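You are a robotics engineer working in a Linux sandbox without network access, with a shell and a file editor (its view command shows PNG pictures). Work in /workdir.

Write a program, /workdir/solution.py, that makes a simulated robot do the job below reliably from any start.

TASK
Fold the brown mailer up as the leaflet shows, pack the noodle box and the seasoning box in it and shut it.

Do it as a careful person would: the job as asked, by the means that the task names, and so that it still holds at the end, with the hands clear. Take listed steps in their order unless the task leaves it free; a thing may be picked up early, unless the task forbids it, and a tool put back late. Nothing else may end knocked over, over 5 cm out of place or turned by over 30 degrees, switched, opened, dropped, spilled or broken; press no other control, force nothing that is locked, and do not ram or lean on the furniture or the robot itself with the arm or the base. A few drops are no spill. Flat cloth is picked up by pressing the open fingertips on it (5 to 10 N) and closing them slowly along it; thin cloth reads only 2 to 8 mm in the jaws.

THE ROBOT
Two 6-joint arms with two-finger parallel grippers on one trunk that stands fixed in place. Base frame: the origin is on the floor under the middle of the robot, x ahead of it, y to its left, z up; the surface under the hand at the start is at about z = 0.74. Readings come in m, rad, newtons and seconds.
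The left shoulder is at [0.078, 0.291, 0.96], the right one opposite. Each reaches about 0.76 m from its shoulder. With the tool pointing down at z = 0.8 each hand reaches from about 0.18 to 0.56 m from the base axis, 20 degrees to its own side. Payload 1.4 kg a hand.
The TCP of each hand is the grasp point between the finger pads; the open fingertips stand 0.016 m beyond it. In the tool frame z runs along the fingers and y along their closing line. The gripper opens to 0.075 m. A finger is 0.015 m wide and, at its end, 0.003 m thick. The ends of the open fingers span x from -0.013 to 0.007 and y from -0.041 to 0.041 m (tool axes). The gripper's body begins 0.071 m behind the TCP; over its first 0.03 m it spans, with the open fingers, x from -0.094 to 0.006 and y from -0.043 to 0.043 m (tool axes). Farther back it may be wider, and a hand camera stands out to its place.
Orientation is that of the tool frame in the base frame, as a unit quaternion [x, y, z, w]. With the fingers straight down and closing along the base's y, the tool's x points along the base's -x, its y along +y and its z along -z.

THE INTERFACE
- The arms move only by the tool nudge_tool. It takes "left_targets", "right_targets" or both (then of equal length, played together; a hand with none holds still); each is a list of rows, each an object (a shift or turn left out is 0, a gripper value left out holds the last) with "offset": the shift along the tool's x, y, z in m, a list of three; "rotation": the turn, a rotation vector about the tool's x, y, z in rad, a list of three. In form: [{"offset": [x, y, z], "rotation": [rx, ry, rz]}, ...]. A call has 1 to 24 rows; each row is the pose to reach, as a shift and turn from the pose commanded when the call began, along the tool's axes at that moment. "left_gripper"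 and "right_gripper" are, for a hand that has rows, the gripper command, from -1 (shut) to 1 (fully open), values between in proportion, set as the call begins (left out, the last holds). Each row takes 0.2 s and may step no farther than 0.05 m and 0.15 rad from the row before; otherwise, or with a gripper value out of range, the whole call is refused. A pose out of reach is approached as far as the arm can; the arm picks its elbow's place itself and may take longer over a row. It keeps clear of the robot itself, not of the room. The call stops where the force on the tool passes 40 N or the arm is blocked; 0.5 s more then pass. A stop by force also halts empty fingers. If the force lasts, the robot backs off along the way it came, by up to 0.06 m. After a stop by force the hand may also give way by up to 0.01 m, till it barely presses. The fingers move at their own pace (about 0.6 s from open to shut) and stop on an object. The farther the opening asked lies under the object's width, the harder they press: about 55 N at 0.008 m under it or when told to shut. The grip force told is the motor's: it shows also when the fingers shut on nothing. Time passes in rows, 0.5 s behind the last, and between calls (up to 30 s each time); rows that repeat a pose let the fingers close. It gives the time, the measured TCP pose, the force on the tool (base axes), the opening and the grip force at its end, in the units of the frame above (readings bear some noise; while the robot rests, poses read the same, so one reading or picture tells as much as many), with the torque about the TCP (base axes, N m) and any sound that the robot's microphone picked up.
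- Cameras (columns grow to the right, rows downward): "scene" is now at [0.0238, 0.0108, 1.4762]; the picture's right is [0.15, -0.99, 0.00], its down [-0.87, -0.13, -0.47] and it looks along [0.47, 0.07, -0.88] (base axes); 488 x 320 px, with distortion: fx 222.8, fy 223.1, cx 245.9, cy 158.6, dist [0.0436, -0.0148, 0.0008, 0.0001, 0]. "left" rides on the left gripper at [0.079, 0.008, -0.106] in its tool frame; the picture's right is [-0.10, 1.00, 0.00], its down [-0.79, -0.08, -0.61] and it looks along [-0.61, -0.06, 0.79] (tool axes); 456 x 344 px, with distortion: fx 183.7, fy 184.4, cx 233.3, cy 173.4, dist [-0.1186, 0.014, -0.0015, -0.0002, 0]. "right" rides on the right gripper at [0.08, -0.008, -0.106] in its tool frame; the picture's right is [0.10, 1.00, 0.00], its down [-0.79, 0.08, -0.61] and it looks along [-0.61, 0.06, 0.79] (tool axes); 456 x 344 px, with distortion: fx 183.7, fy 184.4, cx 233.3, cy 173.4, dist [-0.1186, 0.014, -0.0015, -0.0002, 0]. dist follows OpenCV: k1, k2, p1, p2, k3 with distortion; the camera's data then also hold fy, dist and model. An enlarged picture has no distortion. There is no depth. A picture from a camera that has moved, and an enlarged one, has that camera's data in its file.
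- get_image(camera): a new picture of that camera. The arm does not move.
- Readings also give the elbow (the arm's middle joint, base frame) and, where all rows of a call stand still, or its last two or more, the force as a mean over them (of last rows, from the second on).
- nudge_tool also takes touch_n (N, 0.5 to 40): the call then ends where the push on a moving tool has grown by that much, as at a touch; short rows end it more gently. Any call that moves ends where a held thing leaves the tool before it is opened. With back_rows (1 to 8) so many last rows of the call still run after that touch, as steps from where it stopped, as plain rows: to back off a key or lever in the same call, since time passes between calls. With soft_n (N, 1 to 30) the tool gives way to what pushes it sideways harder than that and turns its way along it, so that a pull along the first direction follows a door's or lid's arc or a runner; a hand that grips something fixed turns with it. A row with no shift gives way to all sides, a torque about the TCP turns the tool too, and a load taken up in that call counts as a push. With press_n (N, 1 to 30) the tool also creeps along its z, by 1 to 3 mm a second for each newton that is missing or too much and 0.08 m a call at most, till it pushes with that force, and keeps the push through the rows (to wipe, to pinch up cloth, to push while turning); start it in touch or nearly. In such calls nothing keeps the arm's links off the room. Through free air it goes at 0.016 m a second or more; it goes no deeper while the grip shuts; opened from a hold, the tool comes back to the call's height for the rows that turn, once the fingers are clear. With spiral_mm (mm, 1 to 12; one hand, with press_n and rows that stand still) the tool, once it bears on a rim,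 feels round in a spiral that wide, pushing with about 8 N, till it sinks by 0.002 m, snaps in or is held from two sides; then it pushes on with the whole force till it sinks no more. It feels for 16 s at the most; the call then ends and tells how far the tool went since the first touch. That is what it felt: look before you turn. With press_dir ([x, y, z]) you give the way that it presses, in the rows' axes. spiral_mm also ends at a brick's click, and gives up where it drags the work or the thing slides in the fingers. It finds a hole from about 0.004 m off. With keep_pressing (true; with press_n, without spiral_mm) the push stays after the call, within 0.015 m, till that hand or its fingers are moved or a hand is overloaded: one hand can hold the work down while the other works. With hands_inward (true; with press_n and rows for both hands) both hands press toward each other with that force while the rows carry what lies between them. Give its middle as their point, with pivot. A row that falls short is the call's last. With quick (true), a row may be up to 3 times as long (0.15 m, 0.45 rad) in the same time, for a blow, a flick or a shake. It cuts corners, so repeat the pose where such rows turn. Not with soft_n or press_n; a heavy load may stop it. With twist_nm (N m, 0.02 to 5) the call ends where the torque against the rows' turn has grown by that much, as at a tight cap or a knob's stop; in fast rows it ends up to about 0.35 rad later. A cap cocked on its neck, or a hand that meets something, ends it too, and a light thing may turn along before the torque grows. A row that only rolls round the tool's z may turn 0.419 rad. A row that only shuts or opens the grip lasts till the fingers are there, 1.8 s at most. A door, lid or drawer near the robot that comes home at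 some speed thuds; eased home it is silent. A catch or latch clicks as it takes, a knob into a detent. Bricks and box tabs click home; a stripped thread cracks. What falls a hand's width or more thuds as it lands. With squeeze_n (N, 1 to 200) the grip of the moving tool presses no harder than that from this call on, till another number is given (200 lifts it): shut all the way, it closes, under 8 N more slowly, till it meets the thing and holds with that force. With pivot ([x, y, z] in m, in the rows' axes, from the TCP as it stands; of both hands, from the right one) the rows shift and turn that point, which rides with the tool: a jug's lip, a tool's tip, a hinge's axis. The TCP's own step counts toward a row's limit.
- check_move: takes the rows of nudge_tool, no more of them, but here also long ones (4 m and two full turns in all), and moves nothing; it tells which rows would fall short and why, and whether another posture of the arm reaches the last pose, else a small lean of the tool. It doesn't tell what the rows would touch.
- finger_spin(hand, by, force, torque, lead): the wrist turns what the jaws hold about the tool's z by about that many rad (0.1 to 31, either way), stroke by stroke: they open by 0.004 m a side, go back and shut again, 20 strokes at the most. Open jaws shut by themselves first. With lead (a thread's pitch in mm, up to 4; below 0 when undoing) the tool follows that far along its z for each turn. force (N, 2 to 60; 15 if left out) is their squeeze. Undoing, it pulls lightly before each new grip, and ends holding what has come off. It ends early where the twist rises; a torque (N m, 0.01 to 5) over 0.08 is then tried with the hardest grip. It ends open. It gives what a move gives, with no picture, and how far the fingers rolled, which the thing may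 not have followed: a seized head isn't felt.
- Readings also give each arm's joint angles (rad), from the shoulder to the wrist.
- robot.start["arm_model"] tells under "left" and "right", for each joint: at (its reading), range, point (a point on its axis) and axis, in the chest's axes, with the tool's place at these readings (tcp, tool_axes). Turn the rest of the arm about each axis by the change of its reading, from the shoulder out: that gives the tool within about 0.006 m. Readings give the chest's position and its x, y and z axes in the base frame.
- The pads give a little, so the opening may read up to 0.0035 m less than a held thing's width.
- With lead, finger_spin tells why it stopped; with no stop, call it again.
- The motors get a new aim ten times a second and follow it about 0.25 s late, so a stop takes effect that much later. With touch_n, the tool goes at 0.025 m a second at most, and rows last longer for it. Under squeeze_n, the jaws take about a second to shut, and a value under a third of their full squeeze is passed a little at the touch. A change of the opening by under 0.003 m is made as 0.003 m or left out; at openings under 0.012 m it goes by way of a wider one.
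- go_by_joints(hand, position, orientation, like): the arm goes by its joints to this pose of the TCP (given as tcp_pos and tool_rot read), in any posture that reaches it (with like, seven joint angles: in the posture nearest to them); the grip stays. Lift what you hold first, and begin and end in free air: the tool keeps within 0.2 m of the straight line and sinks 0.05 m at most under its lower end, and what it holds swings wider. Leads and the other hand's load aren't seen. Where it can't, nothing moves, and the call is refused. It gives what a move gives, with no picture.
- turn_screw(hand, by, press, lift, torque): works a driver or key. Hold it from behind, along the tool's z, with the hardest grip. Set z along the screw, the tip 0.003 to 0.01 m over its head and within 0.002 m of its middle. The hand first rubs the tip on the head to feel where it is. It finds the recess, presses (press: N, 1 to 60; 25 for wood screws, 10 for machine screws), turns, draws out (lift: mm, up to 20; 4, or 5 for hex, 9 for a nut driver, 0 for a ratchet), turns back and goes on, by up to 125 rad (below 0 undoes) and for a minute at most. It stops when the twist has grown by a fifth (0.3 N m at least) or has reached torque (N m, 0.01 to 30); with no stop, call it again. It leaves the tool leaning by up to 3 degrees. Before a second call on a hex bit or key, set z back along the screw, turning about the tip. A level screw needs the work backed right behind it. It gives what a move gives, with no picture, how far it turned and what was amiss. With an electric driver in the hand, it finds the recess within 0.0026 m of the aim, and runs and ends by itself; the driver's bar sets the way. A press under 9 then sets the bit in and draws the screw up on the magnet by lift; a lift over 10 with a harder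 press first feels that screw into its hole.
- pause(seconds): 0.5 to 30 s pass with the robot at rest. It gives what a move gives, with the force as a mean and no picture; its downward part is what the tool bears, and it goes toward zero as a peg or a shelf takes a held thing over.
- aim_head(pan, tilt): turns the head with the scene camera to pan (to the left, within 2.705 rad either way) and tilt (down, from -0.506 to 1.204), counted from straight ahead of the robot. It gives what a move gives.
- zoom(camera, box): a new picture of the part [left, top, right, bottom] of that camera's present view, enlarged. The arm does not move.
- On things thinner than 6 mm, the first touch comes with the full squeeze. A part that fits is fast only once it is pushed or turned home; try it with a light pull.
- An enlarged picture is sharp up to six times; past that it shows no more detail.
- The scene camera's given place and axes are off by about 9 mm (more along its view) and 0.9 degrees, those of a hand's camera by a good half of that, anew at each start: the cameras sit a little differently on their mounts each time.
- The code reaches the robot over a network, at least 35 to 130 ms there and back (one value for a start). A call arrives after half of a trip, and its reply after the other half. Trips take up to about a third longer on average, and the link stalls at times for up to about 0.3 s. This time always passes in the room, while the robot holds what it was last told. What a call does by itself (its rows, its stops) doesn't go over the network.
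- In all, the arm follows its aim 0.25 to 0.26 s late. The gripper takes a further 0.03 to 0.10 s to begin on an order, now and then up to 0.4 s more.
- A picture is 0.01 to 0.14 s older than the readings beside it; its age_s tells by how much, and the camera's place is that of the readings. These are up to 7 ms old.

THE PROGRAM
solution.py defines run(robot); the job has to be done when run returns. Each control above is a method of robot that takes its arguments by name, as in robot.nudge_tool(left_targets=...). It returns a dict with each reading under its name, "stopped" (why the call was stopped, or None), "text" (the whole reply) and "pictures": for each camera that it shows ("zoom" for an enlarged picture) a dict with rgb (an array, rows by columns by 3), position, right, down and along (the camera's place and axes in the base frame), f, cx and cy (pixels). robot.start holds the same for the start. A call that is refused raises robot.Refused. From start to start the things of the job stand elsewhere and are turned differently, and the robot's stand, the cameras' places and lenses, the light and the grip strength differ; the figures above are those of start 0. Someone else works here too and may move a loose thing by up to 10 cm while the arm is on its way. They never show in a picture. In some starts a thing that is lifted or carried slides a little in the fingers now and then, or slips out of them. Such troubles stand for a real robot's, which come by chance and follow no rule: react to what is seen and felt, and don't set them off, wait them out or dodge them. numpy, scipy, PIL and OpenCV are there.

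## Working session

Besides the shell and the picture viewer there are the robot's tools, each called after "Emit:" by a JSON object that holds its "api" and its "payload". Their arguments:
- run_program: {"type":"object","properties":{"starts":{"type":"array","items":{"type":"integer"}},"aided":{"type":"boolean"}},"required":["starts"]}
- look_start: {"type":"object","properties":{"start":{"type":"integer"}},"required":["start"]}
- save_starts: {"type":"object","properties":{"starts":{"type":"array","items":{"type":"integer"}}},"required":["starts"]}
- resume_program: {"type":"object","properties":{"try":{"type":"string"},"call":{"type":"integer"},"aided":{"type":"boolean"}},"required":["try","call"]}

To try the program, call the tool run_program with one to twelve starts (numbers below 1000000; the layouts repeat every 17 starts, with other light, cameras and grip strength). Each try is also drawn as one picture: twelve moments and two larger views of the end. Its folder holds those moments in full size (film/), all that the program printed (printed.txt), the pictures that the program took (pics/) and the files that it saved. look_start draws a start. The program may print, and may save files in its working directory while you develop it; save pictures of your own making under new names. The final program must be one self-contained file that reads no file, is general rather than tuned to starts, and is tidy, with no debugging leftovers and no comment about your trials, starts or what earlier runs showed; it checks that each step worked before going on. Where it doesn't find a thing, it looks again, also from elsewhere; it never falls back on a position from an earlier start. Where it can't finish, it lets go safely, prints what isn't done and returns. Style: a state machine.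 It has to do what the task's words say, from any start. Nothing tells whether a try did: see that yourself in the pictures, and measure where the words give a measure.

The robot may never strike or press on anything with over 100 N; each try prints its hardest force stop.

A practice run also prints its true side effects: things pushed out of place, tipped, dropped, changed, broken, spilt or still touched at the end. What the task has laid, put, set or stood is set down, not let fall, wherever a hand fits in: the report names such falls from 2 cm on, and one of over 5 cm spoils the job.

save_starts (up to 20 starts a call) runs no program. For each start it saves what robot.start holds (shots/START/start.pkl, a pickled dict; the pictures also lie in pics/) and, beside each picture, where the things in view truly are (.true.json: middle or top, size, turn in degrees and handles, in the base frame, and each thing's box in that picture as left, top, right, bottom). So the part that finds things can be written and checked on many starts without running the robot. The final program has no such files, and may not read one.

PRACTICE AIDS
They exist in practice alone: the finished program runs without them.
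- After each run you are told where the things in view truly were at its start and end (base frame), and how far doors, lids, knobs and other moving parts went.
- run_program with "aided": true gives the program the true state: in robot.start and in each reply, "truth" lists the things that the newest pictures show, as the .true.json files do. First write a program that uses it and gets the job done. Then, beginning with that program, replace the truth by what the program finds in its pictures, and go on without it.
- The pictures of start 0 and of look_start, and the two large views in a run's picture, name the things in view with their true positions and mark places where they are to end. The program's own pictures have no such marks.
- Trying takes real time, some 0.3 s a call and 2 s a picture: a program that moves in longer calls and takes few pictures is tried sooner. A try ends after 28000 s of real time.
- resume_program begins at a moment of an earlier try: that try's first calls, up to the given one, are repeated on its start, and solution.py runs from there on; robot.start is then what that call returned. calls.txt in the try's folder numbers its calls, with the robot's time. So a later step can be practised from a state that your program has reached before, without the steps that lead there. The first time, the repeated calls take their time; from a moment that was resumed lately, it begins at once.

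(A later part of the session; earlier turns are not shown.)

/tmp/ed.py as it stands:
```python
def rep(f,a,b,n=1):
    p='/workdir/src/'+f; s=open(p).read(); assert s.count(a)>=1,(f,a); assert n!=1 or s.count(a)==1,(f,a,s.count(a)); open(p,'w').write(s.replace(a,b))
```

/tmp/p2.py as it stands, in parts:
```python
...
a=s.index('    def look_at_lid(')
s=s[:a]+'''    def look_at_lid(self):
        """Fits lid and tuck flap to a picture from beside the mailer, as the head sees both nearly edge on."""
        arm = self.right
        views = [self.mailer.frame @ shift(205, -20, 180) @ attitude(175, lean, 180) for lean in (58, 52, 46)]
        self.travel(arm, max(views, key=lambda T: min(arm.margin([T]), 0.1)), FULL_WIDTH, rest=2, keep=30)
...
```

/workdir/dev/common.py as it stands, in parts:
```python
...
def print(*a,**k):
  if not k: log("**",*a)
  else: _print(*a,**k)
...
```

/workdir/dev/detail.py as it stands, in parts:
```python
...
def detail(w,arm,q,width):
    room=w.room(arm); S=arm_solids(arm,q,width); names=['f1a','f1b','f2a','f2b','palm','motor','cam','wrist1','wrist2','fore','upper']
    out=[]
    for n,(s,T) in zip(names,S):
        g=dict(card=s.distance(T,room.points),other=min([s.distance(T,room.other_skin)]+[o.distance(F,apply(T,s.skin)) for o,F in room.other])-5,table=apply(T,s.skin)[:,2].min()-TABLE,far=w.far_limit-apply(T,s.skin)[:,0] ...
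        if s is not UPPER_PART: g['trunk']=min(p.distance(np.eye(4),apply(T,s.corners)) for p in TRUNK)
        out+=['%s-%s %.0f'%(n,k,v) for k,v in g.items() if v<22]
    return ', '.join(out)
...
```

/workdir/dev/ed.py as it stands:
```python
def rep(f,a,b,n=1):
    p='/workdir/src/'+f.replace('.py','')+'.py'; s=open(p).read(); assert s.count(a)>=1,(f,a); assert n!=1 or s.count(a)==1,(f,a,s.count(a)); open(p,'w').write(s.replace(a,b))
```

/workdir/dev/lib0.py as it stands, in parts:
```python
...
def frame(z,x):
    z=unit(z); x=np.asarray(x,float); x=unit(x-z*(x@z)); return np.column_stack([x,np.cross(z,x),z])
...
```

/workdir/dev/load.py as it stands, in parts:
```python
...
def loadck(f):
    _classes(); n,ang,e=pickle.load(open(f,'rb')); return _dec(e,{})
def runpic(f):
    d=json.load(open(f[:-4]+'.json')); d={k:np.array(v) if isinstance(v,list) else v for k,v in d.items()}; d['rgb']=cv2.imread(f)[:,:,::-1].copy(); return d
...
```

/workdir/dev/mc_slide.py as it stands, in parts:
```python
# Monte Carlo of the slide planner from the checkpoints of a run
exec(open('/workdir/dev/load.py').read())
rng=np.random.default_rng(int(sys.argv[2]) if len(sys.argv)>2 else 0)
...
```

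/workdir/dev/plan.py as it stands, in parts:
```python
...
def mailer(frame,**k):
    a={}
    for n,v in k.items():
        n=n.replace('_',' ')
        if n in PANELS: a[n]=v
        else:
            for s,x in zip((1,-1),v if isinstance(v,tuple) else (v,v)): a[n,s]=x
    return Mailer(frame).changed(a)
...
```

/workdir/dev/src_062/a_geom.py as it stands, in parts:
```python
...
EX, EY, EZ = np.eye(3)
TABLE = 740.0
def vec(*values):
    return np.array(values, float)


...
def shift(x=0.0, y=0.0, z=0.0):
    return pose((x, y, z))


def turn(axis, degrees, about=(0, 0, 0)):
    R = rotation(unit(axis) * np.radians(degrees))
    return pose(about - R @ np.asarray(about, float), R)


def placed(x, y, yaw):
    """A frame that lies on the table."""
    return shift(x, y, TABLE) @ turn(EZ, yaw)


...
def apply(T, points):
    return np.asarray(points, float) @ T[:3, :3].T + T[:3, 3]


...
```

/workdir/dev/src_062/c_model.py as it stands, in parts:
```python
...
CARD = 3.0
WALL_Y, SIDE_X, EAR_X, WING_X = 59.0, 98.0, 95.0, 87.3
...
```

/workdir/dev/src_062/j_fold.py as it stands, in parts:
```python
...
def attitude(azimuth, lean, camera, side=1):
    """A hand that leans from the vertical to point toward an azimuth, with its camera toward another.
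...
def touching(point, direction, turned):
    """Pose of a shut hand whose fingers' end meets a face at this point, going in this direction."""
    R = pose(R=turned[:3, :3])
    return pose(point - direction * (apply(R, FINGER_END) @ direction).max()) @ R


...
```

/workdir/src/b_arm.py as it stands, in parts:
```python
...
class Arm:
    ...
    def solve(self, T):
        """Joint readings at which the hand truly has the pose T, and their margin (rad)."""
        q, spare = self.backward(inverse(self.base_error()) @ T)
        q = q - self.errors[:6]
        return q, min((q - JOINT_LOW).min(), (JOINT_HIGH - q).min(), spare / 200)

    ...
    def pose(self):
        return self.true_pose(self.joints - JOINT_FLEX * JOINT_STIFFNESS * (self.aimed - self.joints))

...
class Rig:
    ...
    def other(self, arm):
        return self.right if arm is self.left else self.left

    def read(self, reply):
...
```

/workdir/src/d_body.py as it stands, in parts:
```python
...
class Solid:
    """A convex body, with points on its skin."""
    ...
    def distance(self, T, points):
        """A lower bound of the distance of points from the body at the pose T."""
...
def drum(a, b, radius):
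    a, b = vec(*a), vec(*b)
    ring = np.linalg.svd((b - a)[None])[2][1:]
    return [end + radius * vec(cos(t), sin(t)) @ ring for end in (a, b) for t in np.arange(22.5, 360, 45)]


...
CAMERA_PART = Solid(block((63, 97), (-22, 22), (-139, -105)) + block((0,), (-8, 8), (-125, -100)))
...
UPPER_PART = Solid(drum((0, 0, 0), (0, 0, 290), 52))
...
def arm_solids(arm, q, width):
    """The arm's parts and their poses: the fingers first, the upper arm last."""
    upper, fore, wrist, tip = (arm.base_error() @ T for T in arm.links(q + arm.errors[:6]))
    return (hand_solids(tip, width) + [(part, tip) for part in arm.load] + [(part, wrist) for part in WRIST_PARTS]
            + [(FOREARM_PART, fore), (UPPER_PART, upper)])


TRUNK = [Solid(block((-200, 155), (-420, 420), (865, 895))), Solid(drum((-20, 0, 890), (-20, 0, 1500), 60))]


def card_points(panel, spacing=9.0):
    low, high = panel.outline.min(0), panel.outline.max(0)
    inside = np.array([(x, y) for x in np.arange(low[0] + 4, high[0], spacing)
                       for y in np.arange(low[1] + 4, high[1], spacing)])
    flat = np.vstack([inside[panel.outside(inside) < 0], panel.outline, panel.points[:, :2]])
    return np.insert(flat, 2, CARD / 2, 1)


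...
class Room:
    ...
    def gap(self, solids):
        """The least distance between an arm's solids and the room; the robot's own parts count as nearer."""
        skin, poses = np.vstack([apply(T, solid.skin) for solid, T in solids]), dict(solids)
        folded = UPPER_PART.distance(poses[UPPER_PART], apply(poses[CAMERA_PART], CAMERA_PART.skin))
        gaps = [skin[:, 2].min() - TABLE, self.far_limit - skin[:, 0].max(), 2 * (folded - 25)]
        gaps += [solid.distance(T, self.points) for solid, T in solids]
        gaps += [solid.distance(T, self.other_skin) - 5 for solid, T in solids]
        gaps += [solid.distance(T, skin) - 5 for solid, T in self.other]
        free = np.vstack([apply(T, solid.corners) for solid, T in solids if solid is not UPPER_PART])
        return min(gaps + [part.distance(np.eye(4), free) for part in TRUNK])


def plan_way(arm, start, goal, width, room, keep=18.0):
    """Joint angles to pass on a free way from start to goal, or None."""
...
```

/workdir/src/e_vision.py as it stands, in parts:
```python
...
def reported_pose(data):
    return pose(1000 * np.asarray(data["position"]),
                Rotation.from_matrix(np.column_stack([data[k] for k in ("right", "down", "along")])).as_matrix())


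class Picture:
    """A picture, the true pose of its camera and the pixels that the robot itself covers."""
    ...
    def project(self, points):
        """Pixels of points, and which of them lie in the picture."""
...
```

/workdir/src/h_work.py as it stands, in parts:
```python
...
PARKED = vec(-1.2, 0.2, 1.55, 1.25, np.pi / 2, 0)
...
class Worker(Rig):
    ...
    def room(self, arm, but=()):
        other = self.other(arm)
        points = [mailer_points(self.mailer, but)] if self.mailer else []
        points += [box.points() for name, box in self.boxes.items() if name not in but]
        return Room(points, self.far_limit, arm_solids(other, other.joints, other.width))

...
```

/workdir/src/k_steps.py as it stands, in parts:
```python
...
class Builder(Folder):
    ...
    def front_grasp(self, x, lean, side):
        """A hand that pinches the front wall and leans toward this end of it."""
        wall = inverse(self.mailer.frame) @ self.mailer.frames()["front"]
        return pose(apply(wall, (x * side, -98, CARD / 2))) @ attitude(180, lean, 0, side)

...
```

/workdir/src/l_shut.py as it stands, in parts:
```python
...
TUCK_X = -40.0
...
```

```bash
cd /workdir && cat dev/detail.py dev/load.py; grep -n "would meet" -r runs/06*_start*/printed.txt runs/05*_start*/printed.txt | cut -c1-300 | head
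```

```text
exec(open('/workdir/dev/plan.py').read())
def detail(w,arm,q,width):
    room=w.room(arm); S=arm_solids(arm,q,width); names=['f1a','f1b','f2a','f2b','palm','motor','cam','wrist1','wrist2','fore','upper']
    out=[]
    for n,(s,T) in zip(names,S):
        g=dict(card=s.distance(T,room.points),other=min([s.distance(T,room.other_skin)]+[o.distance(F,apply(T,s.skin)) for o,F in room.other])-5,table=apply(T,s.skin)[:,2].min()-TABLE,far=w.far_limit-apply(T,s.skin)[:,0].max())
        if s is not UPPER_PART: g['trunk']=min(p.distance(np.eye(4),apply(T,s.corners)) for p in TRUNK)
        out+=['%s-%s %.0f'%(n,k,v) for k,v in g.items() if v<22]
    return ', '.join(out)
if __name__=='__main__':
  for st in (133,134,111):
    w=loadck('/workdir/runs/062_start%d/ck_shut_lid.pkl'%st); arm=w.right
    w.mailer=w.mailer.changed({'lid':0,'flap':21})
    views = [w.mailer.frame @ shift(205, -20, 180) @ attitude(175, lean, 180) for lean in (58, 52, 46)]
    V=max(views, key=lambda T: min(arm.margin([T]), 0.1)); q0,m=arm.solve(V); print(st,'view',np.degrees(q0).round(),'%.2f'%m,detail(w,arm,q0,75))
    T=shift(z=25)@w.at_flap_edge(0,21,76,4.5); q,m=arm.solve(T); print('  goal',np.degrees(q).round(),'%.2f'%m,detail(w,arm,q,75),'|',detail(w,arm,q,0))
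    for wd in (75,0):
        t=time.time(); way=plan_way(arm,q0,q,wd,w.room(arm),12); print('  ',wd,way and len(way),'%.0fs'%(time.time()-t))
  w=loadck('/workdir/runs/062_start133/ck_fold_left_ears.pkl'); arm=w.left; side=-1
  w.right.joints=w.right.solve(w.mailer.frame@w.front_grasp(26,47,1))[0]; w.right.width=3
  hinge=('back ear',-1); start=w.mailer.angles[hinge]-14
  for az in (193,187,181):
    T=w.bearing({hinge:start},hinge,(-134,83),attitude(az,49,285,-1))[0]@shift(z=-40); q,m=arm.solve(T); print(az,np.degrees(q).round(),'%.2f'%m,arm.width,detail(w,arm,q,arm.width))
    t=time.time(); way=plan_way(arm,arm.aimed,q,arm.width,w.room(arm),8); print('  ',way and len(way),'%.0fs'%(time.time()-t))
import glob,pickle,json,sys,os,time
for f in sorted(glob.glob('/workdir/src/*.py')): exec(compile(open(f).read(),f,'exec'))
np.set_printoptions(precision=2,suppress=True,linewidth=200)
def overlay(pic,m=None,scale=2,mask=True):
    im=cv2.resize(pic.rgb[:,:,::-1],None,fx=scale,fy=scale,interpolation=cv2.INTER_CUBIC).copy()
    if mask:
        cs,_=cv2.findContours(cv2.resize(pic.covered,None,fx=scale,fy=scale),cv2.RETR_LIST,cv2.CHAIN_APPROX_NONE); cv2.drawContours(im,cs,-1,(255,255,0),1)
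    if m is not None:
        e=Edges(m,pic)
        for p,r in zip(e.pixels,e.rim): cv2.circle(im,tuple(((p+.5)*scale-.5).round().astype(int)),1,(0,0,255) if r else (0,255,0),-1)
    return im
def grid(ims,cols,out='/tmp/a.png'):
    h=max(i.shape[0] for i in ims);w=max(i.shape[1] for i in ims)
    ims=[cv2.copyMakeBorder(i,0,h-i.shape[0],0,w-i.shape[1],cv2.BORDER_CONSTANT) for i in ims]
    while len(ims)%cols: ims.append(np.zeros_like(ims[0]))
    cv2.imwrite(out,np.vstack([np.hstack(ims[i:i+cols]) for i in range(0,len(ims),cols)]))
class Fake:
    def __init__(s,i): s.start=pickle.load(open(f'/workdir/shots/{i}/start.pkl','rb'))
def true_things(i):
    T={}
    for f in glob.glob(f'/workdir/shots/{i}/pics/*.true.json'):
        for t in json.load(open(f))['things']: T[t['name']]=t
    return T
_cwd=os.getcwd(); os.chdir('/tmp'); exec(open('/workdir/dev/hooks.py').read()); os.chdir(_cwd)
def log(*a): print(*a)
def loadck(f):
    _classes(); n,ang,e=pickle.load(open(f,'rb')); return _dec(e,{})
def runpic(f):
    d=json.load(open(f[:-4]+'.json')); d={k:np.array(v) if isinstance(v,list) else v for k,v in d.items()}; d['rgb']=cv2.imread(f)[:,:,::-1].copy(); return d
np.set_printoptions(precision=2)
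```

```bash
cd /workdir && grep -rn "meet the robot" runs/*/printed.txt runs/*/calls.txt 2>/dev/null | cut -c1-260 | head -8; cat > /tmp/t1.py <<'E'
__name__='x'
exec(open('/workdir/dev/detail.py').read())
def folded(arm,q):
    S=dict(arm_solids(arm,q,0)); return UPPER_PART.distance(S[UPPER_PART], apply(S[CAMERA_PART], CAMERA_PART.skin))
for st in (133,134,111,112,118,130,106):
    w=loadck('/workdir/runs/062_start%d/ck_shut_lid.pkl'%st); arm=w.left
    behind = touching(vec(TUCK_X, WALL_Y + CARD / 2, 3), -EY, attitude(195, 49, 275, -1))
    T=w.mailer.frame @ shift(0, 22, 35) @ behind
    q,m=arm.solve(T); print(st,w.mailer.frame[:2,3].round(),w.far_limit,'block',np.degrees(q).round(),'%.2f'%m,'folded %.0f'%folded(arm,q),detail(w,arm,q,0))
    for side,arm in ((1,w.right),(-1,w.left)):
        T = w.mailer.frame @ touching(vec(92 * side, 0, 67), -EZ, attitude(90, 30, 0, side)); T=shift(z=25)@T
        q,m=arm.solve(T); print('   seat',np.degrees(q).round(),'%.2f'%m,'folded %.0f'%folded(arm,q),detail(w,arm,q,0))
    print('   parked %.0f'%folded(arm,PARKED))
E
python3 /tmp/t1.py
```

```text
runs/011_start10/printed.txt:17:RuntimeError: right hand out of reach, approached as far as the arm can: row 1 (row 1: the arm would meet the robot's body; short by 0.009 m and 0.0 rad) | stops so far: 1, the hardest at 43 N
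133 [370.  -1.] 615.0 block [15. 68. 57. 55. 42.  9.] 0.19 folded 100 f1a-card 19, f2a-card 19, cam-card 21, wrist1-far -8
   seat [ 50.  16. 123.  14. 110. -46.] 0.91 folded 89 f1a-card 16, f1b-card 16, f2a-card 11, f2b-card 12
   seat [ 48.  21. 117.  24. 113. -45.] 0.99 folded 91 f1a-card 11, f1b-card 12, f2a-card 16, f2b-card 16
   parked 40
134 [380.  -1.] 685.0 block [15. 69. 54. 59. 39. 11.] 0.16 folded 98 f1a-card 19, f2a-card 19, cam-card 21
   seat [ 46.  19. 120.  23. 111. -50.] 0.95 folded 101 f1a-card 14, f1b-card 14, f2a-card 9, f2b-card 10
   seat [ 48.  21. 118.  25. 110. -43.] 1.00 folded 93 f1a-card 9, f1b-card 10, f2a-card 14, f2b-card 14
   parked 40
111 [381.  -1.] 750.0 block [16. 70. 52. 55. 40.  6.] 0.15 folded 96 f1a-card 19, f2a-card 19, cam-card 21
   seat [ 47.  19. 120.  19. 111. -48.] 0.97 folded 95 f1a-card 16, f1b-card 16, f2a-card 11, f2b-card 12
   seat [ 48.  20. 118.  20. 111. -47.] 1.00 folded 94 f1a-card 11, f1b-card 12, f2a-card 16, f2b-card 16
   parked 41
112 [382.  -3.] 680.0 block [16. 70. 52. 59. 42.  4.] 0.14 folded 94 f1a-card 19, f2a-card 19, cam-card 21
   seat [ 47.  22. 117.  25. 110. -46.] 1.00 folded 94 f1a-card 16, f1b-card 16, f2a-card 11, f2b-card 12
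   seat [ 48.  19. 120.  20. 113. -50.] 0.96 folded 95 f1a-card 11, f1b-card 12, f2a-card 16, f2b-card 16
   parked 40
118 [386. -13.] 765.0 block [16. 73. 47. 60. 39. 13.] 0.11 folded 103 f1a-card 19, f2a-card 19, cam-card 21
   seat [ 45.  18. 122.  19. 111. -52.] 0.92 folded 100 f1a-card 17, f1b-card 17, f2a-card 12, f2b-card 13
   seat [ 48.  23. 114.  24. 110. -42.] 0.93 folded 97 f1a-card 12, f1b-card 13, f2a-card 17, f2b-card 17
   parked 40
130 [373.   3.] 675.0 block [16. 66. 61. 51. 39.  7.] 0.23 folded 92 f1a-card 19, f2a-card 19, cam-card 21
   seat [ 46.  20. 120.  22. 109. -50.] 0.96 folded 96 f1a-card 16, f1b-card 16, f2a-card 11, f2b-card 12
   seat [ 49.  18. 121.  19. 110. -46.] 0.94 folded 88 f1a-card 11, f1b-card 12, f2a-card 16, f2b-card 16
   parked 41
106 [409.   1.] 830.0 block [15. 76. 40. 62. 42.  9.] 0.07 folded 98 f1a-card 19, f2a-card 19, cam-card 21
   seat [ 43.  24. 113.  22. 109. -53.] 0.92 folded 113 f1a-card 17, f1b-card 17, f2a-card 12, f2b-card 13
   seat [ 46.  22. 116.  19. 112. -46.] 0.97 folded 101 f1a-card 12, f1b-card 13, f2a-card 17, f2b-card 17
   parked 40
```

```bash
cd /workdir && cat src/g_survey.py; ls runs/062_start133/ runs/062_start133/film | head -50; ls shots | head -30; python3 - <<'E'
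import glob,json
for i in range(17):
    T={}
    for f in glob.glob(f'/workdir/shots/{i}/pics/*.true.json'):
        for t in json.load(open(f))['things']: T[t['name']]=t
    if i==14: print(json.dumps(T)[:1500])
    for n,t in T.items():
        if 'leaf' in n: print(i,n,{k:v for k,v in t.items() if k not in('name','box')})
E
```

```text
# ---------------------------------------------------------------- finding things

class TopView:
    """A picture laid flat on the table's level: rows along x, columns along y."""

    PITCH = 5.0
    CORNER = vec(0, -900)

    def __init__(self, picture):
        rows, columns = np.mgrid[0:210, 0:360]
        self.x, self.y = self.CORNER[0] + self.PITCH * rows, self.CORNER[1] + self.PITCH * columns
        pixels, shown = picture.project(np.column_stack([self.x.ravel(), self.y.ravel(), np.full(rows.size, TABLE)]))
        pixels = pixels.reshape(*rows.shape, 2)
        self.shown = shown.reshape(rows.shape) & (picture.values(picture.covered, pixels) == 0)
        colour = np.dstack([picture.values(picture.colour[..., k], pixels) for k in range(3)])
        middle = colour[self.shown & (abs(self.x - 500) < 140) & (abs(self.y) < 480)]
        tints = middle[:, 0] - middle[:, 2]
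        self.table_colour = np.median(middle[abs(tints - np.percentile(tints, 30)) < 0.08], axis=0)
        self.colour = colour - self.table_colour
        self.tint = self.colour[..., 0] - self.colour[..., 2]

    def likely_places(self, mailer, yaws, eye, count=4):
        """Frames at which the outline of this mailer best matches the brown in the view."""
        brown = (((self.tint - 0.3) / 0.25).clip(-1, 1) * self.shown).astype(np.float32)
        half, found = 64, []
        padded = cv2.copyMakeBorder(brown, *[half] * 4, cv2.BORDER_CONSTANT, value=0)
        for yaw in yaws:
            shape = np.zeros((2 * half + 1,) * 2, np.uint8)
            centre = vec(400, 0, TABLE)
            for name, T in mailer.changed(frame=placed(400, 0, yaw)).frames().items():
                corners = apply(T, np.insert(PANELS[name].outline, 2, 0, 1))
                cast_down = eye + (corners - eye) * ((TABLE - eye[2]) / (corners[:, 2:] - eye[2]))
                cv2.fillPoly(shape, [((cast_down - centre)[:, 1::-1] / self.PITCH + half).round().astype(np.int32)], 1)
            ring = cv2.dilate(shape, np.ones((11, 11), np.uint8)) - shape
            score = cv2.matchTemplate(padded, (shape / shape.sum() - ring / ring.sum()).astype(np.float32), cv2.TM_CCORR)
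            score[(abs(self.x - 450) > 280) | (abs(self.y) > 450)] = -9
            best = np.unravel_index(score.argmax(), score.shape)
            found.append((score[best], self.x[best], self.y[best], yaw))
        places = []
        for _, x, y, yaw in sorted(found, reverse=True):
            if all(abs(wrap(yaw - other[2])) > 12 for other in places):
                places.append((x, y, yaw))
        return [placed(*p) for p in places[:count]]

    def table_bounds(self, mailer):
        """The table's near edge, its right and left ends, and the line at which the leaflet begins."""
        flat = apply(inverse(mailer.frame), np.dstack([self.x, self.y, np.full(self.x.shape, TABLE)]))
        blank = np.min([panel.outside(flat) for panel in PANELS.values()], axis=0) < 25
        known = self.shown & ~blank
        bare = self.colour.mean(2) - 2 * abs(self.tint)

        def brink(places, where, axis):
            """The first of these rows or columns at which the table falls away."""
            profile = np.ma.median(np.ma.masked_array(bare, ~where), axis=axis)[places]
            drops = np.flatnonzero((profile[:-4] - profile[4:]).filled(0) > 0.22)
            return places[drops[0] + 2] if len(drops) else places[-1]

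        middle = known & (abs(self.y) < 450)
        near = self.x[brink(np.arange(78, 32, -1), middle, 1), 0]
        band = known & (self.x > near + 30) & (self.x < near + 400)
        right, left = (self.y[0, brink(180 + s * np.arange(90, 150), band, 0)] for s in (-1, 1))
        printed = (self.tint > 0.3) & middle & (self.x > near + 380)
        printed = cv2.erode(printed.astype(np.uint8), np.ones((5, 5), np.uint8)) > 0
        return near, right, left, min(self.x[printed].min(initial=1100) - 55, near + 530)


BOX_SIZES = {"noodle box": vec(130, 54, 22), "seasoning box": vec(80, 48, 18)}


class Box:
    """One of the two boxes; its frame lies under its middle, with x along its length."""

    def __init__(self, name, frame):
        self.name, self.frame = name, frame

    @property
    def size(self):
        return BOX_SIZES[self.name]

    def points(self, counts=(9, 5, 2)):
        spans = [np.linspace(*ends, n) for ends, n in zip(((-0.5, 0.5), (-0.5, 0.5), (0, 1)), counts)]
        return apply(self.frame, np.array(block(*spans)) * self.size)


def find_box(name, picture, white, level=TABLE, near=None):
    """The box as it lies on this level, known by its colour, or None. `white` is the table's colour."""
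    red, green, blue = np.moveaxis(picture.colour - white, 2, 0)
    if name == "noodle box":
        mask = (blue - red > 0.45) & (blue - green > 0.15)
    else:
        mask = (green - red > 0.25) & (green - blue > 0.1)
    size = BOX_SIZES[name]
    contours = cv2.findContours(cv2.morphologyEx(mask.astype(np.uint8), cv2.MORPH_CLOSE, np.ones((3, 3), np.uint8)),
                                cv2.RETR_EXTERNAL, cv2.CHAIN_APPROX_NONE)[0]
    pixels = [c[:, 0].astype(float) for c in contours if len(c) >= 8]
    spots = [picture.on_level(p, level + size[2] / 2)[:, :2] for p in pixels]
    directions = np.array([(cos(a), sin(a)) for a in range(0, 360, 10)])
    best = 4.5, None
    for spot in spots:
        middle = (spot.min(0) + spot.max(0)) / 2
        if not (100 < middle[0] < 850 and abs(middle[1]) < 800) or (near is not None and np.linalg.norm(middle - near[:2]) > 160):
            continue
        parts = [i for i, other in enumerate(spots) if np.linalg.norm(other - middle, axis=1).max() < 0.75 * size[0]]
        if not parts:
            continue
        (x, y), sides, yaw = cv2.minAreaRect(np.vstack([spots[i] for i in parts]).astype(np.float32))
        extent = (np.vstack([pixels[i] for i in parts]) @ directions.T).max(0) + 1.1
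        scale = np.linalg.norm(picture.eye[:3, 3] - (x, y, level)) / picture.focus[0]

        def misses(v):
            corners = Box(name, shift(z=level - TABLE) @ placed(*v)).points((2, 2, 2))
            return scale * ((picture.project(corners)[0] @ directions.T).max(0) - extent)

        fit = least_squares(misses, (x, y, yaw + 90 * (sides[0] < sides[1])), loss="soft_l1", f_scale=2)
        miss = np.median(abs(fit.fun)) / max(1.0, 0.5 * scale)
        if miss < best[0]:
            best = miss, Box(name, shift(z=level - TABLE) @ placed(*fit.x))
    return best[1]

runs/062_start133/:
calls.txt
ck_calibrate_arms.pkl
ck_calibrate_cameras.pkl
ck_find_things.pkl
ck_fold_back_wall.pkl
ck_fold_front_wall.pkl
ck_fold_left_ears.pkl
ck_fold_left_ears1.pkl
ck_fold_left_ears2.pkl
ck_fold_left_side.pkl
ck_fold_left_wing.pkl
ck_fold_right_ears.pkl
ck_fold_right_side.pkl
ck_fold_right_wing.pkl
ck_lift_edges.pkl
ck_make_room.pkl
ck_pack_noodle_box.pkl
ck_pack_seasoning_box.pkl
ck_shut_lid.pkl
ck_shut_lid1.pkl
ck_shut_lid2.pkl
ck_slide_blank.pkl
film
film.png
log.txt
looks.pkl
pics
printed.txt
rec.pkl
solution.py

runs/062_start133/film:
00_0s.png
01_25s.png
02_68s.png
03_113s.png
04_186s.png
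05_257s.png
06_452s.png
07_622s.png
08_774s.png
09_907s.png
10_1119s.png
11_1285s.png
0
1
10
11
12
13
14
15
16
2
3
4
5
6
7
8
9
{"brown mailer": {"name": "brown mailer", "centre": [0.418, 0.219, 0.741], "size": [0.196, 0.118, 0.003], "yaw": 57.0, "tilt": 0, "foot_top_z": [0.74, 0.743], "box": [37, 163, 118, 217]}, "noodle box": {"name": "noodle box", "centre": [0.36, 0.563, 0.751], "size": [0.13, 0.054, 0.022], "yaw": -179.0, "tilt": 0, "foot_top_z": [0.74, 0.762], "box": [181, 139, 219, 196]}, "brown mailer inside": {"name": "brown mailer inside", "top": [0.414, 0.221, 0.743], "size": [0.152, 0.091], "yaw": 57.0}, "seasoning box": {"name": "seasoning box", "centre": [0.478, -0.186, 0.749], "size": [0.08, 0.048, 0.018], "yaw": -96.0, "tilt": 0, "foot_top_z": [0.74, 0.758], "box": [-9, 205, 10, 219]}, "brown mailer right lid wing": {"name": "brown mailer right lid wing", "centre": [0.328, 0.41, 0.741], "handles": [[0.331, 0.436, 0.741]], "moves": "turns", "axis": [0.83, -0.55, 0.0], "pivot": [0.317, 0.389, 0.741], "now": 0.0, "shut_open": [90.0, 0.0], "box": [115, 137, 147, 175]}, "brown mailer tuck flap": {"name": "brown mailer tuck flap", "centre": [0.197, 0.365, 0.741], "handles": [[0.18, 0.376, 0.741]], "moves": "turns", "axis": [0.55, 0.83, 0.0], "pivot": [0.22, 0.349, 0.741], "now": -0.0, "shut_open": [90.0, 0.0], "box": [49, 86, 124, 138]}, "brown mailer lid": {"name": "brown mailer lid", "centre": [0.268, 0.318, 0.741], "moves": "turns", "axis": [0.55, 0.83, 0.0], "pivot": [0.316, 0.286, 0.741], "now": -0.0, "shut_open": [90.0, 0.0], "box": [31, 100, 124, 174]}, "brown mailer right back ear": {
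```

View /workdir/runs/062_start133/film/11_1285s.png

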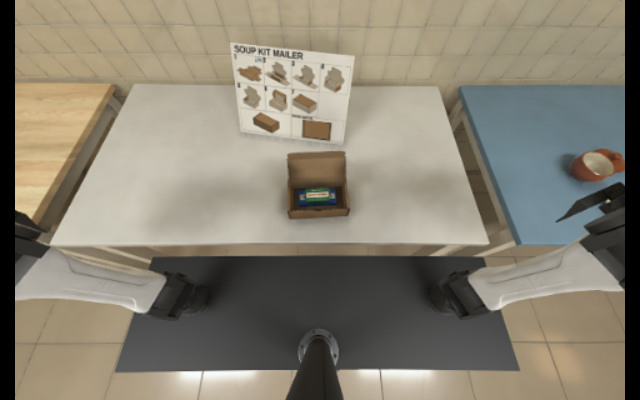

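```bash
cd /workdir && ls runs/062_start133/pics | head -8; ls runs/062_start133/pics | grep -c scene; ls shots/14/pics
```

```text
000_left.json
000_left.png
000_right.json
000_right.png
000_scene.json
000_scene.png
008_scene.json
008_scene.png
10
000_left.json
000_left.png
000_left.true.json
000_right.json
000_right.png
000_right.true.json
000_scene.json
000_scene.png
000_scene.true.json
```

```bash
cd /workdir && python3 - <<'E'
import cv2,numpy as np
ims=[cv2.resize(cv2.imread(f'runs/062_start{s}/pics/008_scene.png')[0:130,150:350],None,fx=4,fy=4,interpolation=cv2.INTER_CUBIC) for s in (133,134)]
cv2.imwrite('/tmp/a.png',np.hstack(ims))
E
```

```text
(no output)
```

View /tmp/a.png

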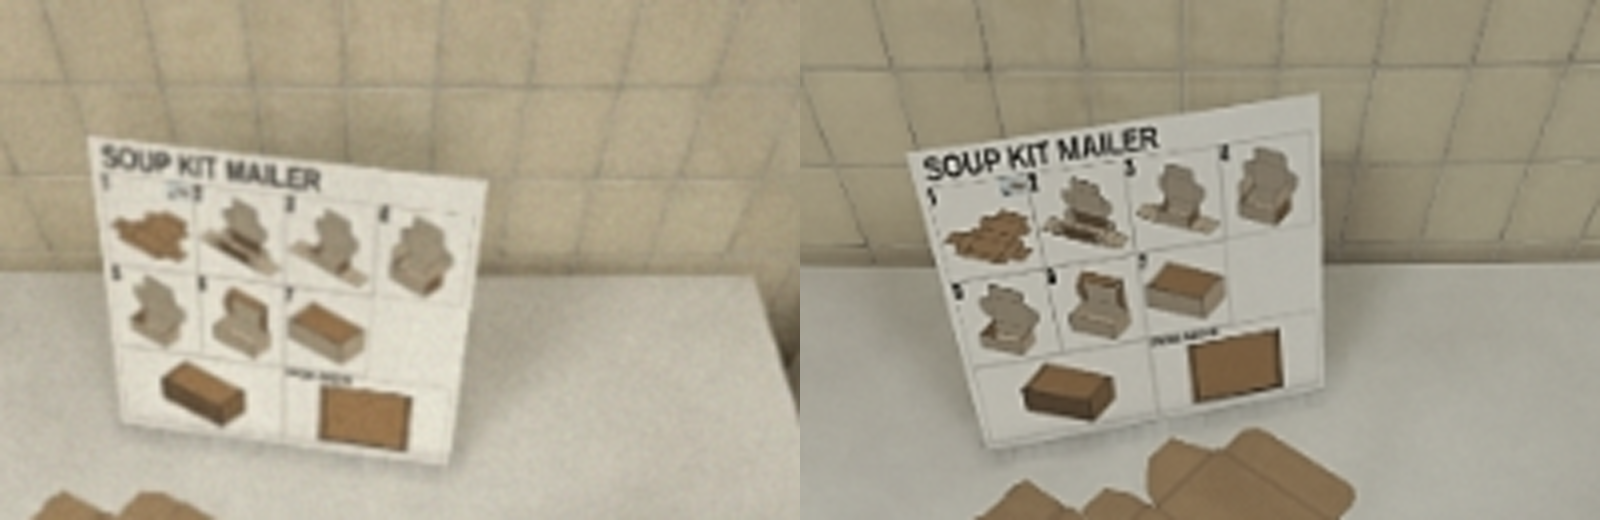

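```bash
cd /workdir && cat > /tmp/t2.py <<'E'
exec(open('/workdir/dev/load.py').read())
for s,c in ((133,[(88,135),(487,180),(447,465),(123,422)]),(134,[(106,152),(518,92),(523,387),(186,447)])):
    d=runpic(f'/workdir/runs/062_start{s}/pics/008_scene.png'); p=Picture(d,reported_pose(d))
    px=np.array(c,float)/4+(150,0)
    def corners(v):
        x,y,yaw,lean,W,H=v
        T=placed(x,y,yaw)@turn(EY,lean)
        return apply(T,np.array([(0,W/2,H),(0,-W/2,H),(0,-W/2,0),(0,W/2,0)]))
    r=least_squares(lambda v:(p.project(corners(v))[0]-px).ravel(),(700,0,0,20,350,250))
    print(s,r.x.round(),abs(r.fun).max(),corners(r.x).round())
E
python3 /tmp/t2.py
```

```text
133 [674. 129. -10.  29. 426. 305.] 0.1571066285903413 [[ 858.  314. 1005.]
 [ 786. -106. 1005.]
 [ 638.  -81.  740.]
 [ 710.  339.  740.]]
134 [693.  31.  13.  30. 417. 296.] 0.1887366852016754 [[ 790.  269.  996.]
 [ 887. -137.  996.]
 [ 742. -171.  740.]
 [ 645.  234.  740.]]
```

```bash
cd /workdir && python3 - <<'E'
exec(open('/workdir/dev/ed.py').read())
rep('d_body','''        gaps = [skin[:, 2].min() - TABLE, self.far_limit - skin[:, 0].max(), 2 * (folded - 25)]''','''        heights = skin[:, 2] - TABLE
        gaps = [heights.min(), self.far_limit - (skin[:, 0] - LEAFLET_SLOPE * heights).max(), 2 * (folded - 25)]''')
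rep('d_body','''def card_points(panel, spacing=9.0):''','''def card_points(panel, spacing=9.0):''')
rep('d_body','''Solid(drum((-20, 0, 890), (-20, 0, 1500), 60))]
''','''Solid(drum((-20, 0, 890), (-20, 0, 1500), 60))]
LEAFLET_SLOPE = 0.35
''')
E
sed -i 's/far=w.far_limit-apply(T,s.skin)\[:,0\].max()/far=w.far_limit-(apply(T,s.skin)@vec(1,0,-.35)+.35*TABLE).max()/' dev/detail.py
cat > /tmp/t1.py <<'E'
__name__='x'
exec(open('/workdir/dev/detail.py').read())
def folded(arm,q):
    S=dict(arm_solids(arm,q,0)); return UPPER_PART.distance(S[UPPER_PART], apply(S[CAMERA_PART], CAMERA_PART.skin))
for st in (133,134,111):
    w=loadck('/workdir/runs/062_start%d/ck_pack_noodle_box.pkl'%st)
    for side,arm in ((1,w.right),(-1,w.left)):
        o=w.other(arm); o.joints=o.solve(w.mailer.frame@w.front_grasp(26,47,-side))[0]; o.width=3
        T = w.mailer.frame @ touching(vec(92 * side, 0, 67), -EZ, attitude(90, 30, 0, side)); T=shift(z=25)@T
        q,m=arm.solve(T); print(st,'   seat',np.degrees(q).round(),'%.2f'%m,'folded %.0f'%folded(arm,q),detail(w,arm,q,0))
        t=time.time(); way=plan_way(arm,PARKED,q,0,w.room(arm),10); print('  ',way and len(way),'%.0fs'%(time.time()-t))
        for k in np.linspace(0,1,8):
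            qq=PARKED+(q-PARKED)*k; print('      %.0f'%folded(arm,qq),detail(w,arm,qq,0))
E
python3 /tmp/t1.py
```

```text
133    seat [ 50.  16. 123.  15. 110. -44.] 0.91 folded 86 f1a-card 21, f1b-other 3, f2a-card 21, f2b-other 5, palm-other 10
   2 7s
      41 
      40 
      40 
      41 
      41 
      58 
      74 f1a-card 15, f1b-card 11, f2a-card 11, f2b-card 4, palm-card 5
      86 f1a-card 21, f1b-other 3, f2a-card 21, f2b-other 5, palm-other 10
133    seat [ 47.  21. 117.  23. 112. -47.] 1.00 folded 95 f1a-card 21, f1b-other 5, f2a-card 21, f2b-other 3, palm-other 10
   3 8s
      40 
      40 
      40 
      42 
      58 
      72 
      85 f1a-card 9, f1b-card 4, f2a-card 12, f2b-card 10, palm-card 7
      95 f1a-card 21, f1b-other 5, f2a-card 21, f2b-other 3, palm-other 10
134    seat [ 45.  20. 120.  23. 110. -51.] 0.97 folded 106 f1a-card 21, f1b-other 3, f2a-card 21, f2b-other 5, palm-other 10
   3 6s
      40 
      40 
      40 
      51 
      67 
      82 
      95 f1a-card 16, f1b-card 12, f2a-card 13, f2b-card 5, palm-card 13
      106 f1a-card 21, f1b-other 3, f2a-card 21, f2b-other 5, palm-other 10
134    seat [ 47.  21. 117.  25. 110. -42.] 0.99 folded 92 f1a-card 21, f1b-other 5, f2a-card 21, f2b-other 3, palm-other 10
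   2 8s
      40 
      40 
      41 
      44 
      58 
      71 
      82 f1a-card 6, f1b-card 3, f2a-card 10, f2b-card 7, palm-card 4
      92 f1a-card 21, f1b-other 5, f2a-card 21, f2b-other 3, palm-other 10
111    seat [ 47.  19. 120.  18. 111. -48.] 0.96 folded 96 f1a-card 21, f1b-other 3, f2a-card 21, f2b-other 5, palm-other 10
   3 6s
      40 
      40 
      40 
      41 
      52 
      69 
      83 f1a-card 15, f1b-card 14, f2a-card 12, f2b-card 6, palm-card 9
      96 f1a-card 21, f1b-other 3, f2a-card 21, f2b-other 5, palm-other 10
111    seat [ 48.  20. 117.  20. 111. -47.] 0.99 folded 93 f1a-card 21, f1b-other 5, f2a-card 21, f2b-other 3, palm-other 10
   2 4s
      41 
      40 
      40 
      41 
      50 
      66 
      81 f1a-card 10, f1b-card 5, f2a-card 14, f2b-card 10, palm-card 9
      93 f1a-card 21, f1b-other 5, f2a-card 21, f2b-other 3, palm-other 10
```

```bash
cd /workdir && cat > /tmp/t1.py <<'E'
__name__='x'
exec(open('/workdir/dev/detail.py').read())
for st in (133,111):
    w=loadck('/workdir/runs/062_start%d/ck_pack_noodle_box.pkl'%st)
    for side,arm in ((1,w.right),):
      o=w.other(arm); o.joints=o.solve(w.mailer.frame@w.front_grasp(26,47,-side))[0]; o.width=3
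      for att_ in ((90,30,0),(100,30,0),(90,30,-15),(90,30,20),(90,20,0),(90,20,-25)):
        T = w.mailer.frame @ touching(vec(92 * side, 0, 67), -EZ, attitude(*att_, side))
        out=w.mailer.frame[:3,0]*side
        for name,P in (('at',T),('pre',pose(25*out+25*EZ)@T)):
            q,m=arm.solve(P); print(st,att_,name,'%.2f'%m,detail(w,arm,q,0))
        t=time.time(); way=plan_way(arm,PARKED,q,0,w.room(arm),10); print('  ',way and len(way),'%.0fs'%(time.time()-t))
E
python3 /tmp/t1.py
```

```text
133 (90, 30, 0) at 0.88 f1a-card 2, f1b-card 19, f1b-other 3, f2a-card 3, f2b-card 19, f2b-other 4, palm-other 10
133 (90, 30, 0) pre 0.83 f1a-card 22, f2a-card 22
   3 1s
133 (100, 30, 0) at 0.80 f1a-card 2, f1b-card 19, f1b-other 7, f2a-card 3, f2b-card 19, f2b-other 7, palm-other 16
133 (100, 30, 0) pre 0.76 
   3 0s
133 (90, 30, -15) at 0.90 f1a-card 2, f1b-card 18, f1b-other 4, f2a-card 3, f2b-card 18, f2b-other 5, palm-other 5
133 (90, 30, -15) pre 0.86 f1b-other 21
   3 1s
133 (90, 30, 20) at 0.83 f1a-card 3, f1b-card 20, f1b-other 7, f2a-card 4, f2b-card 20, f2b-other 3, palm-other 4, wrist1-other 20
133 (90, 30, 20) pre 0.78 f2b-other 21
   5 1s
133 (90, 20, 0) at 0.97 f1a-card 2, f1b-card 21, f1b-other 3, f2a-card 3, f2b-card 21, f2b-other 3, palm-other 10, wrist1-card 12, wrist1-other 14
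133 (90, 20, 0) pre 0.98 
   3 1s
133 (90, 20, -25) at 0.92 f1a-card 2, f1b-card 21, f1b-other 4, f2a-card 3, f2b-card 17, f2b-other 20, palm-card 9, palm-other 2, wrist1-card 4, wrist1-other 14
133 (90, 20, -25) pre 0.96 f2b-card 12, palm-card 3, palm-other 21
   2 27s
111 (90, 30, 0) at 0.93 f1a-card 2, f1b-card 19, f1b-other 3, f2a-card 3, f2b-card 19, f2b-other 4, palm-other 10
111 (90, 30, 0) pre 0.88 f1a-card 22, f2a-card 22
   3 0s
111 (100, 30, 0) at 0.86 f1a-card 2, f1b-card 19, f1b-other 7, f2a-card 3, f2b-card 19, f2b-other 7, palm-other 16
111 (100, 30, 0) pre 0.81 
   3 0s
111 (90, 30, -15) at 0.96 f1a-card 2, f1b-card 18, f1b-other 4, f2a-card 3, f2b-card 18, f2b-other 5, palm-other 5, wrist1-other 21
111 (90, 30, -15) pre 0.91 f1b-other 21
   3 0s
111 (90, 30, 20) at 0.88 f1a-card 3, f1b-card 20, f1b-other 7, f2a-card 4, f2b-card 20, f2b-other 3, palm-other 4, wrist1-other 22
111 (90, 30, 20) pre 0.83 f2b-other 21
   1 0s
111 (90, 20, 0) at 0.92 f1a-card 2, f1b-card 21, f1b-other 3, f2a-card 3, f2b-card 21, f2b-other 3, palm-other 10, wrist1-card 11, wrist1-other 12
111 (90, 20, 0) pre 0.96 
   3 1s
111 (90, 20, -25) at 0.86 f1a-card 2, f1b-card 21, f1b-other 4, f2a-card 3, f2b-card 17, f2b-other 20, palm-card 9, palm-other 2, wrist1-card 4, wrist1-other 18
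111 (90, 20, -25) pre 0.90 f2b-card 12, palm-card 3, palm-other 21
   2 26s
```

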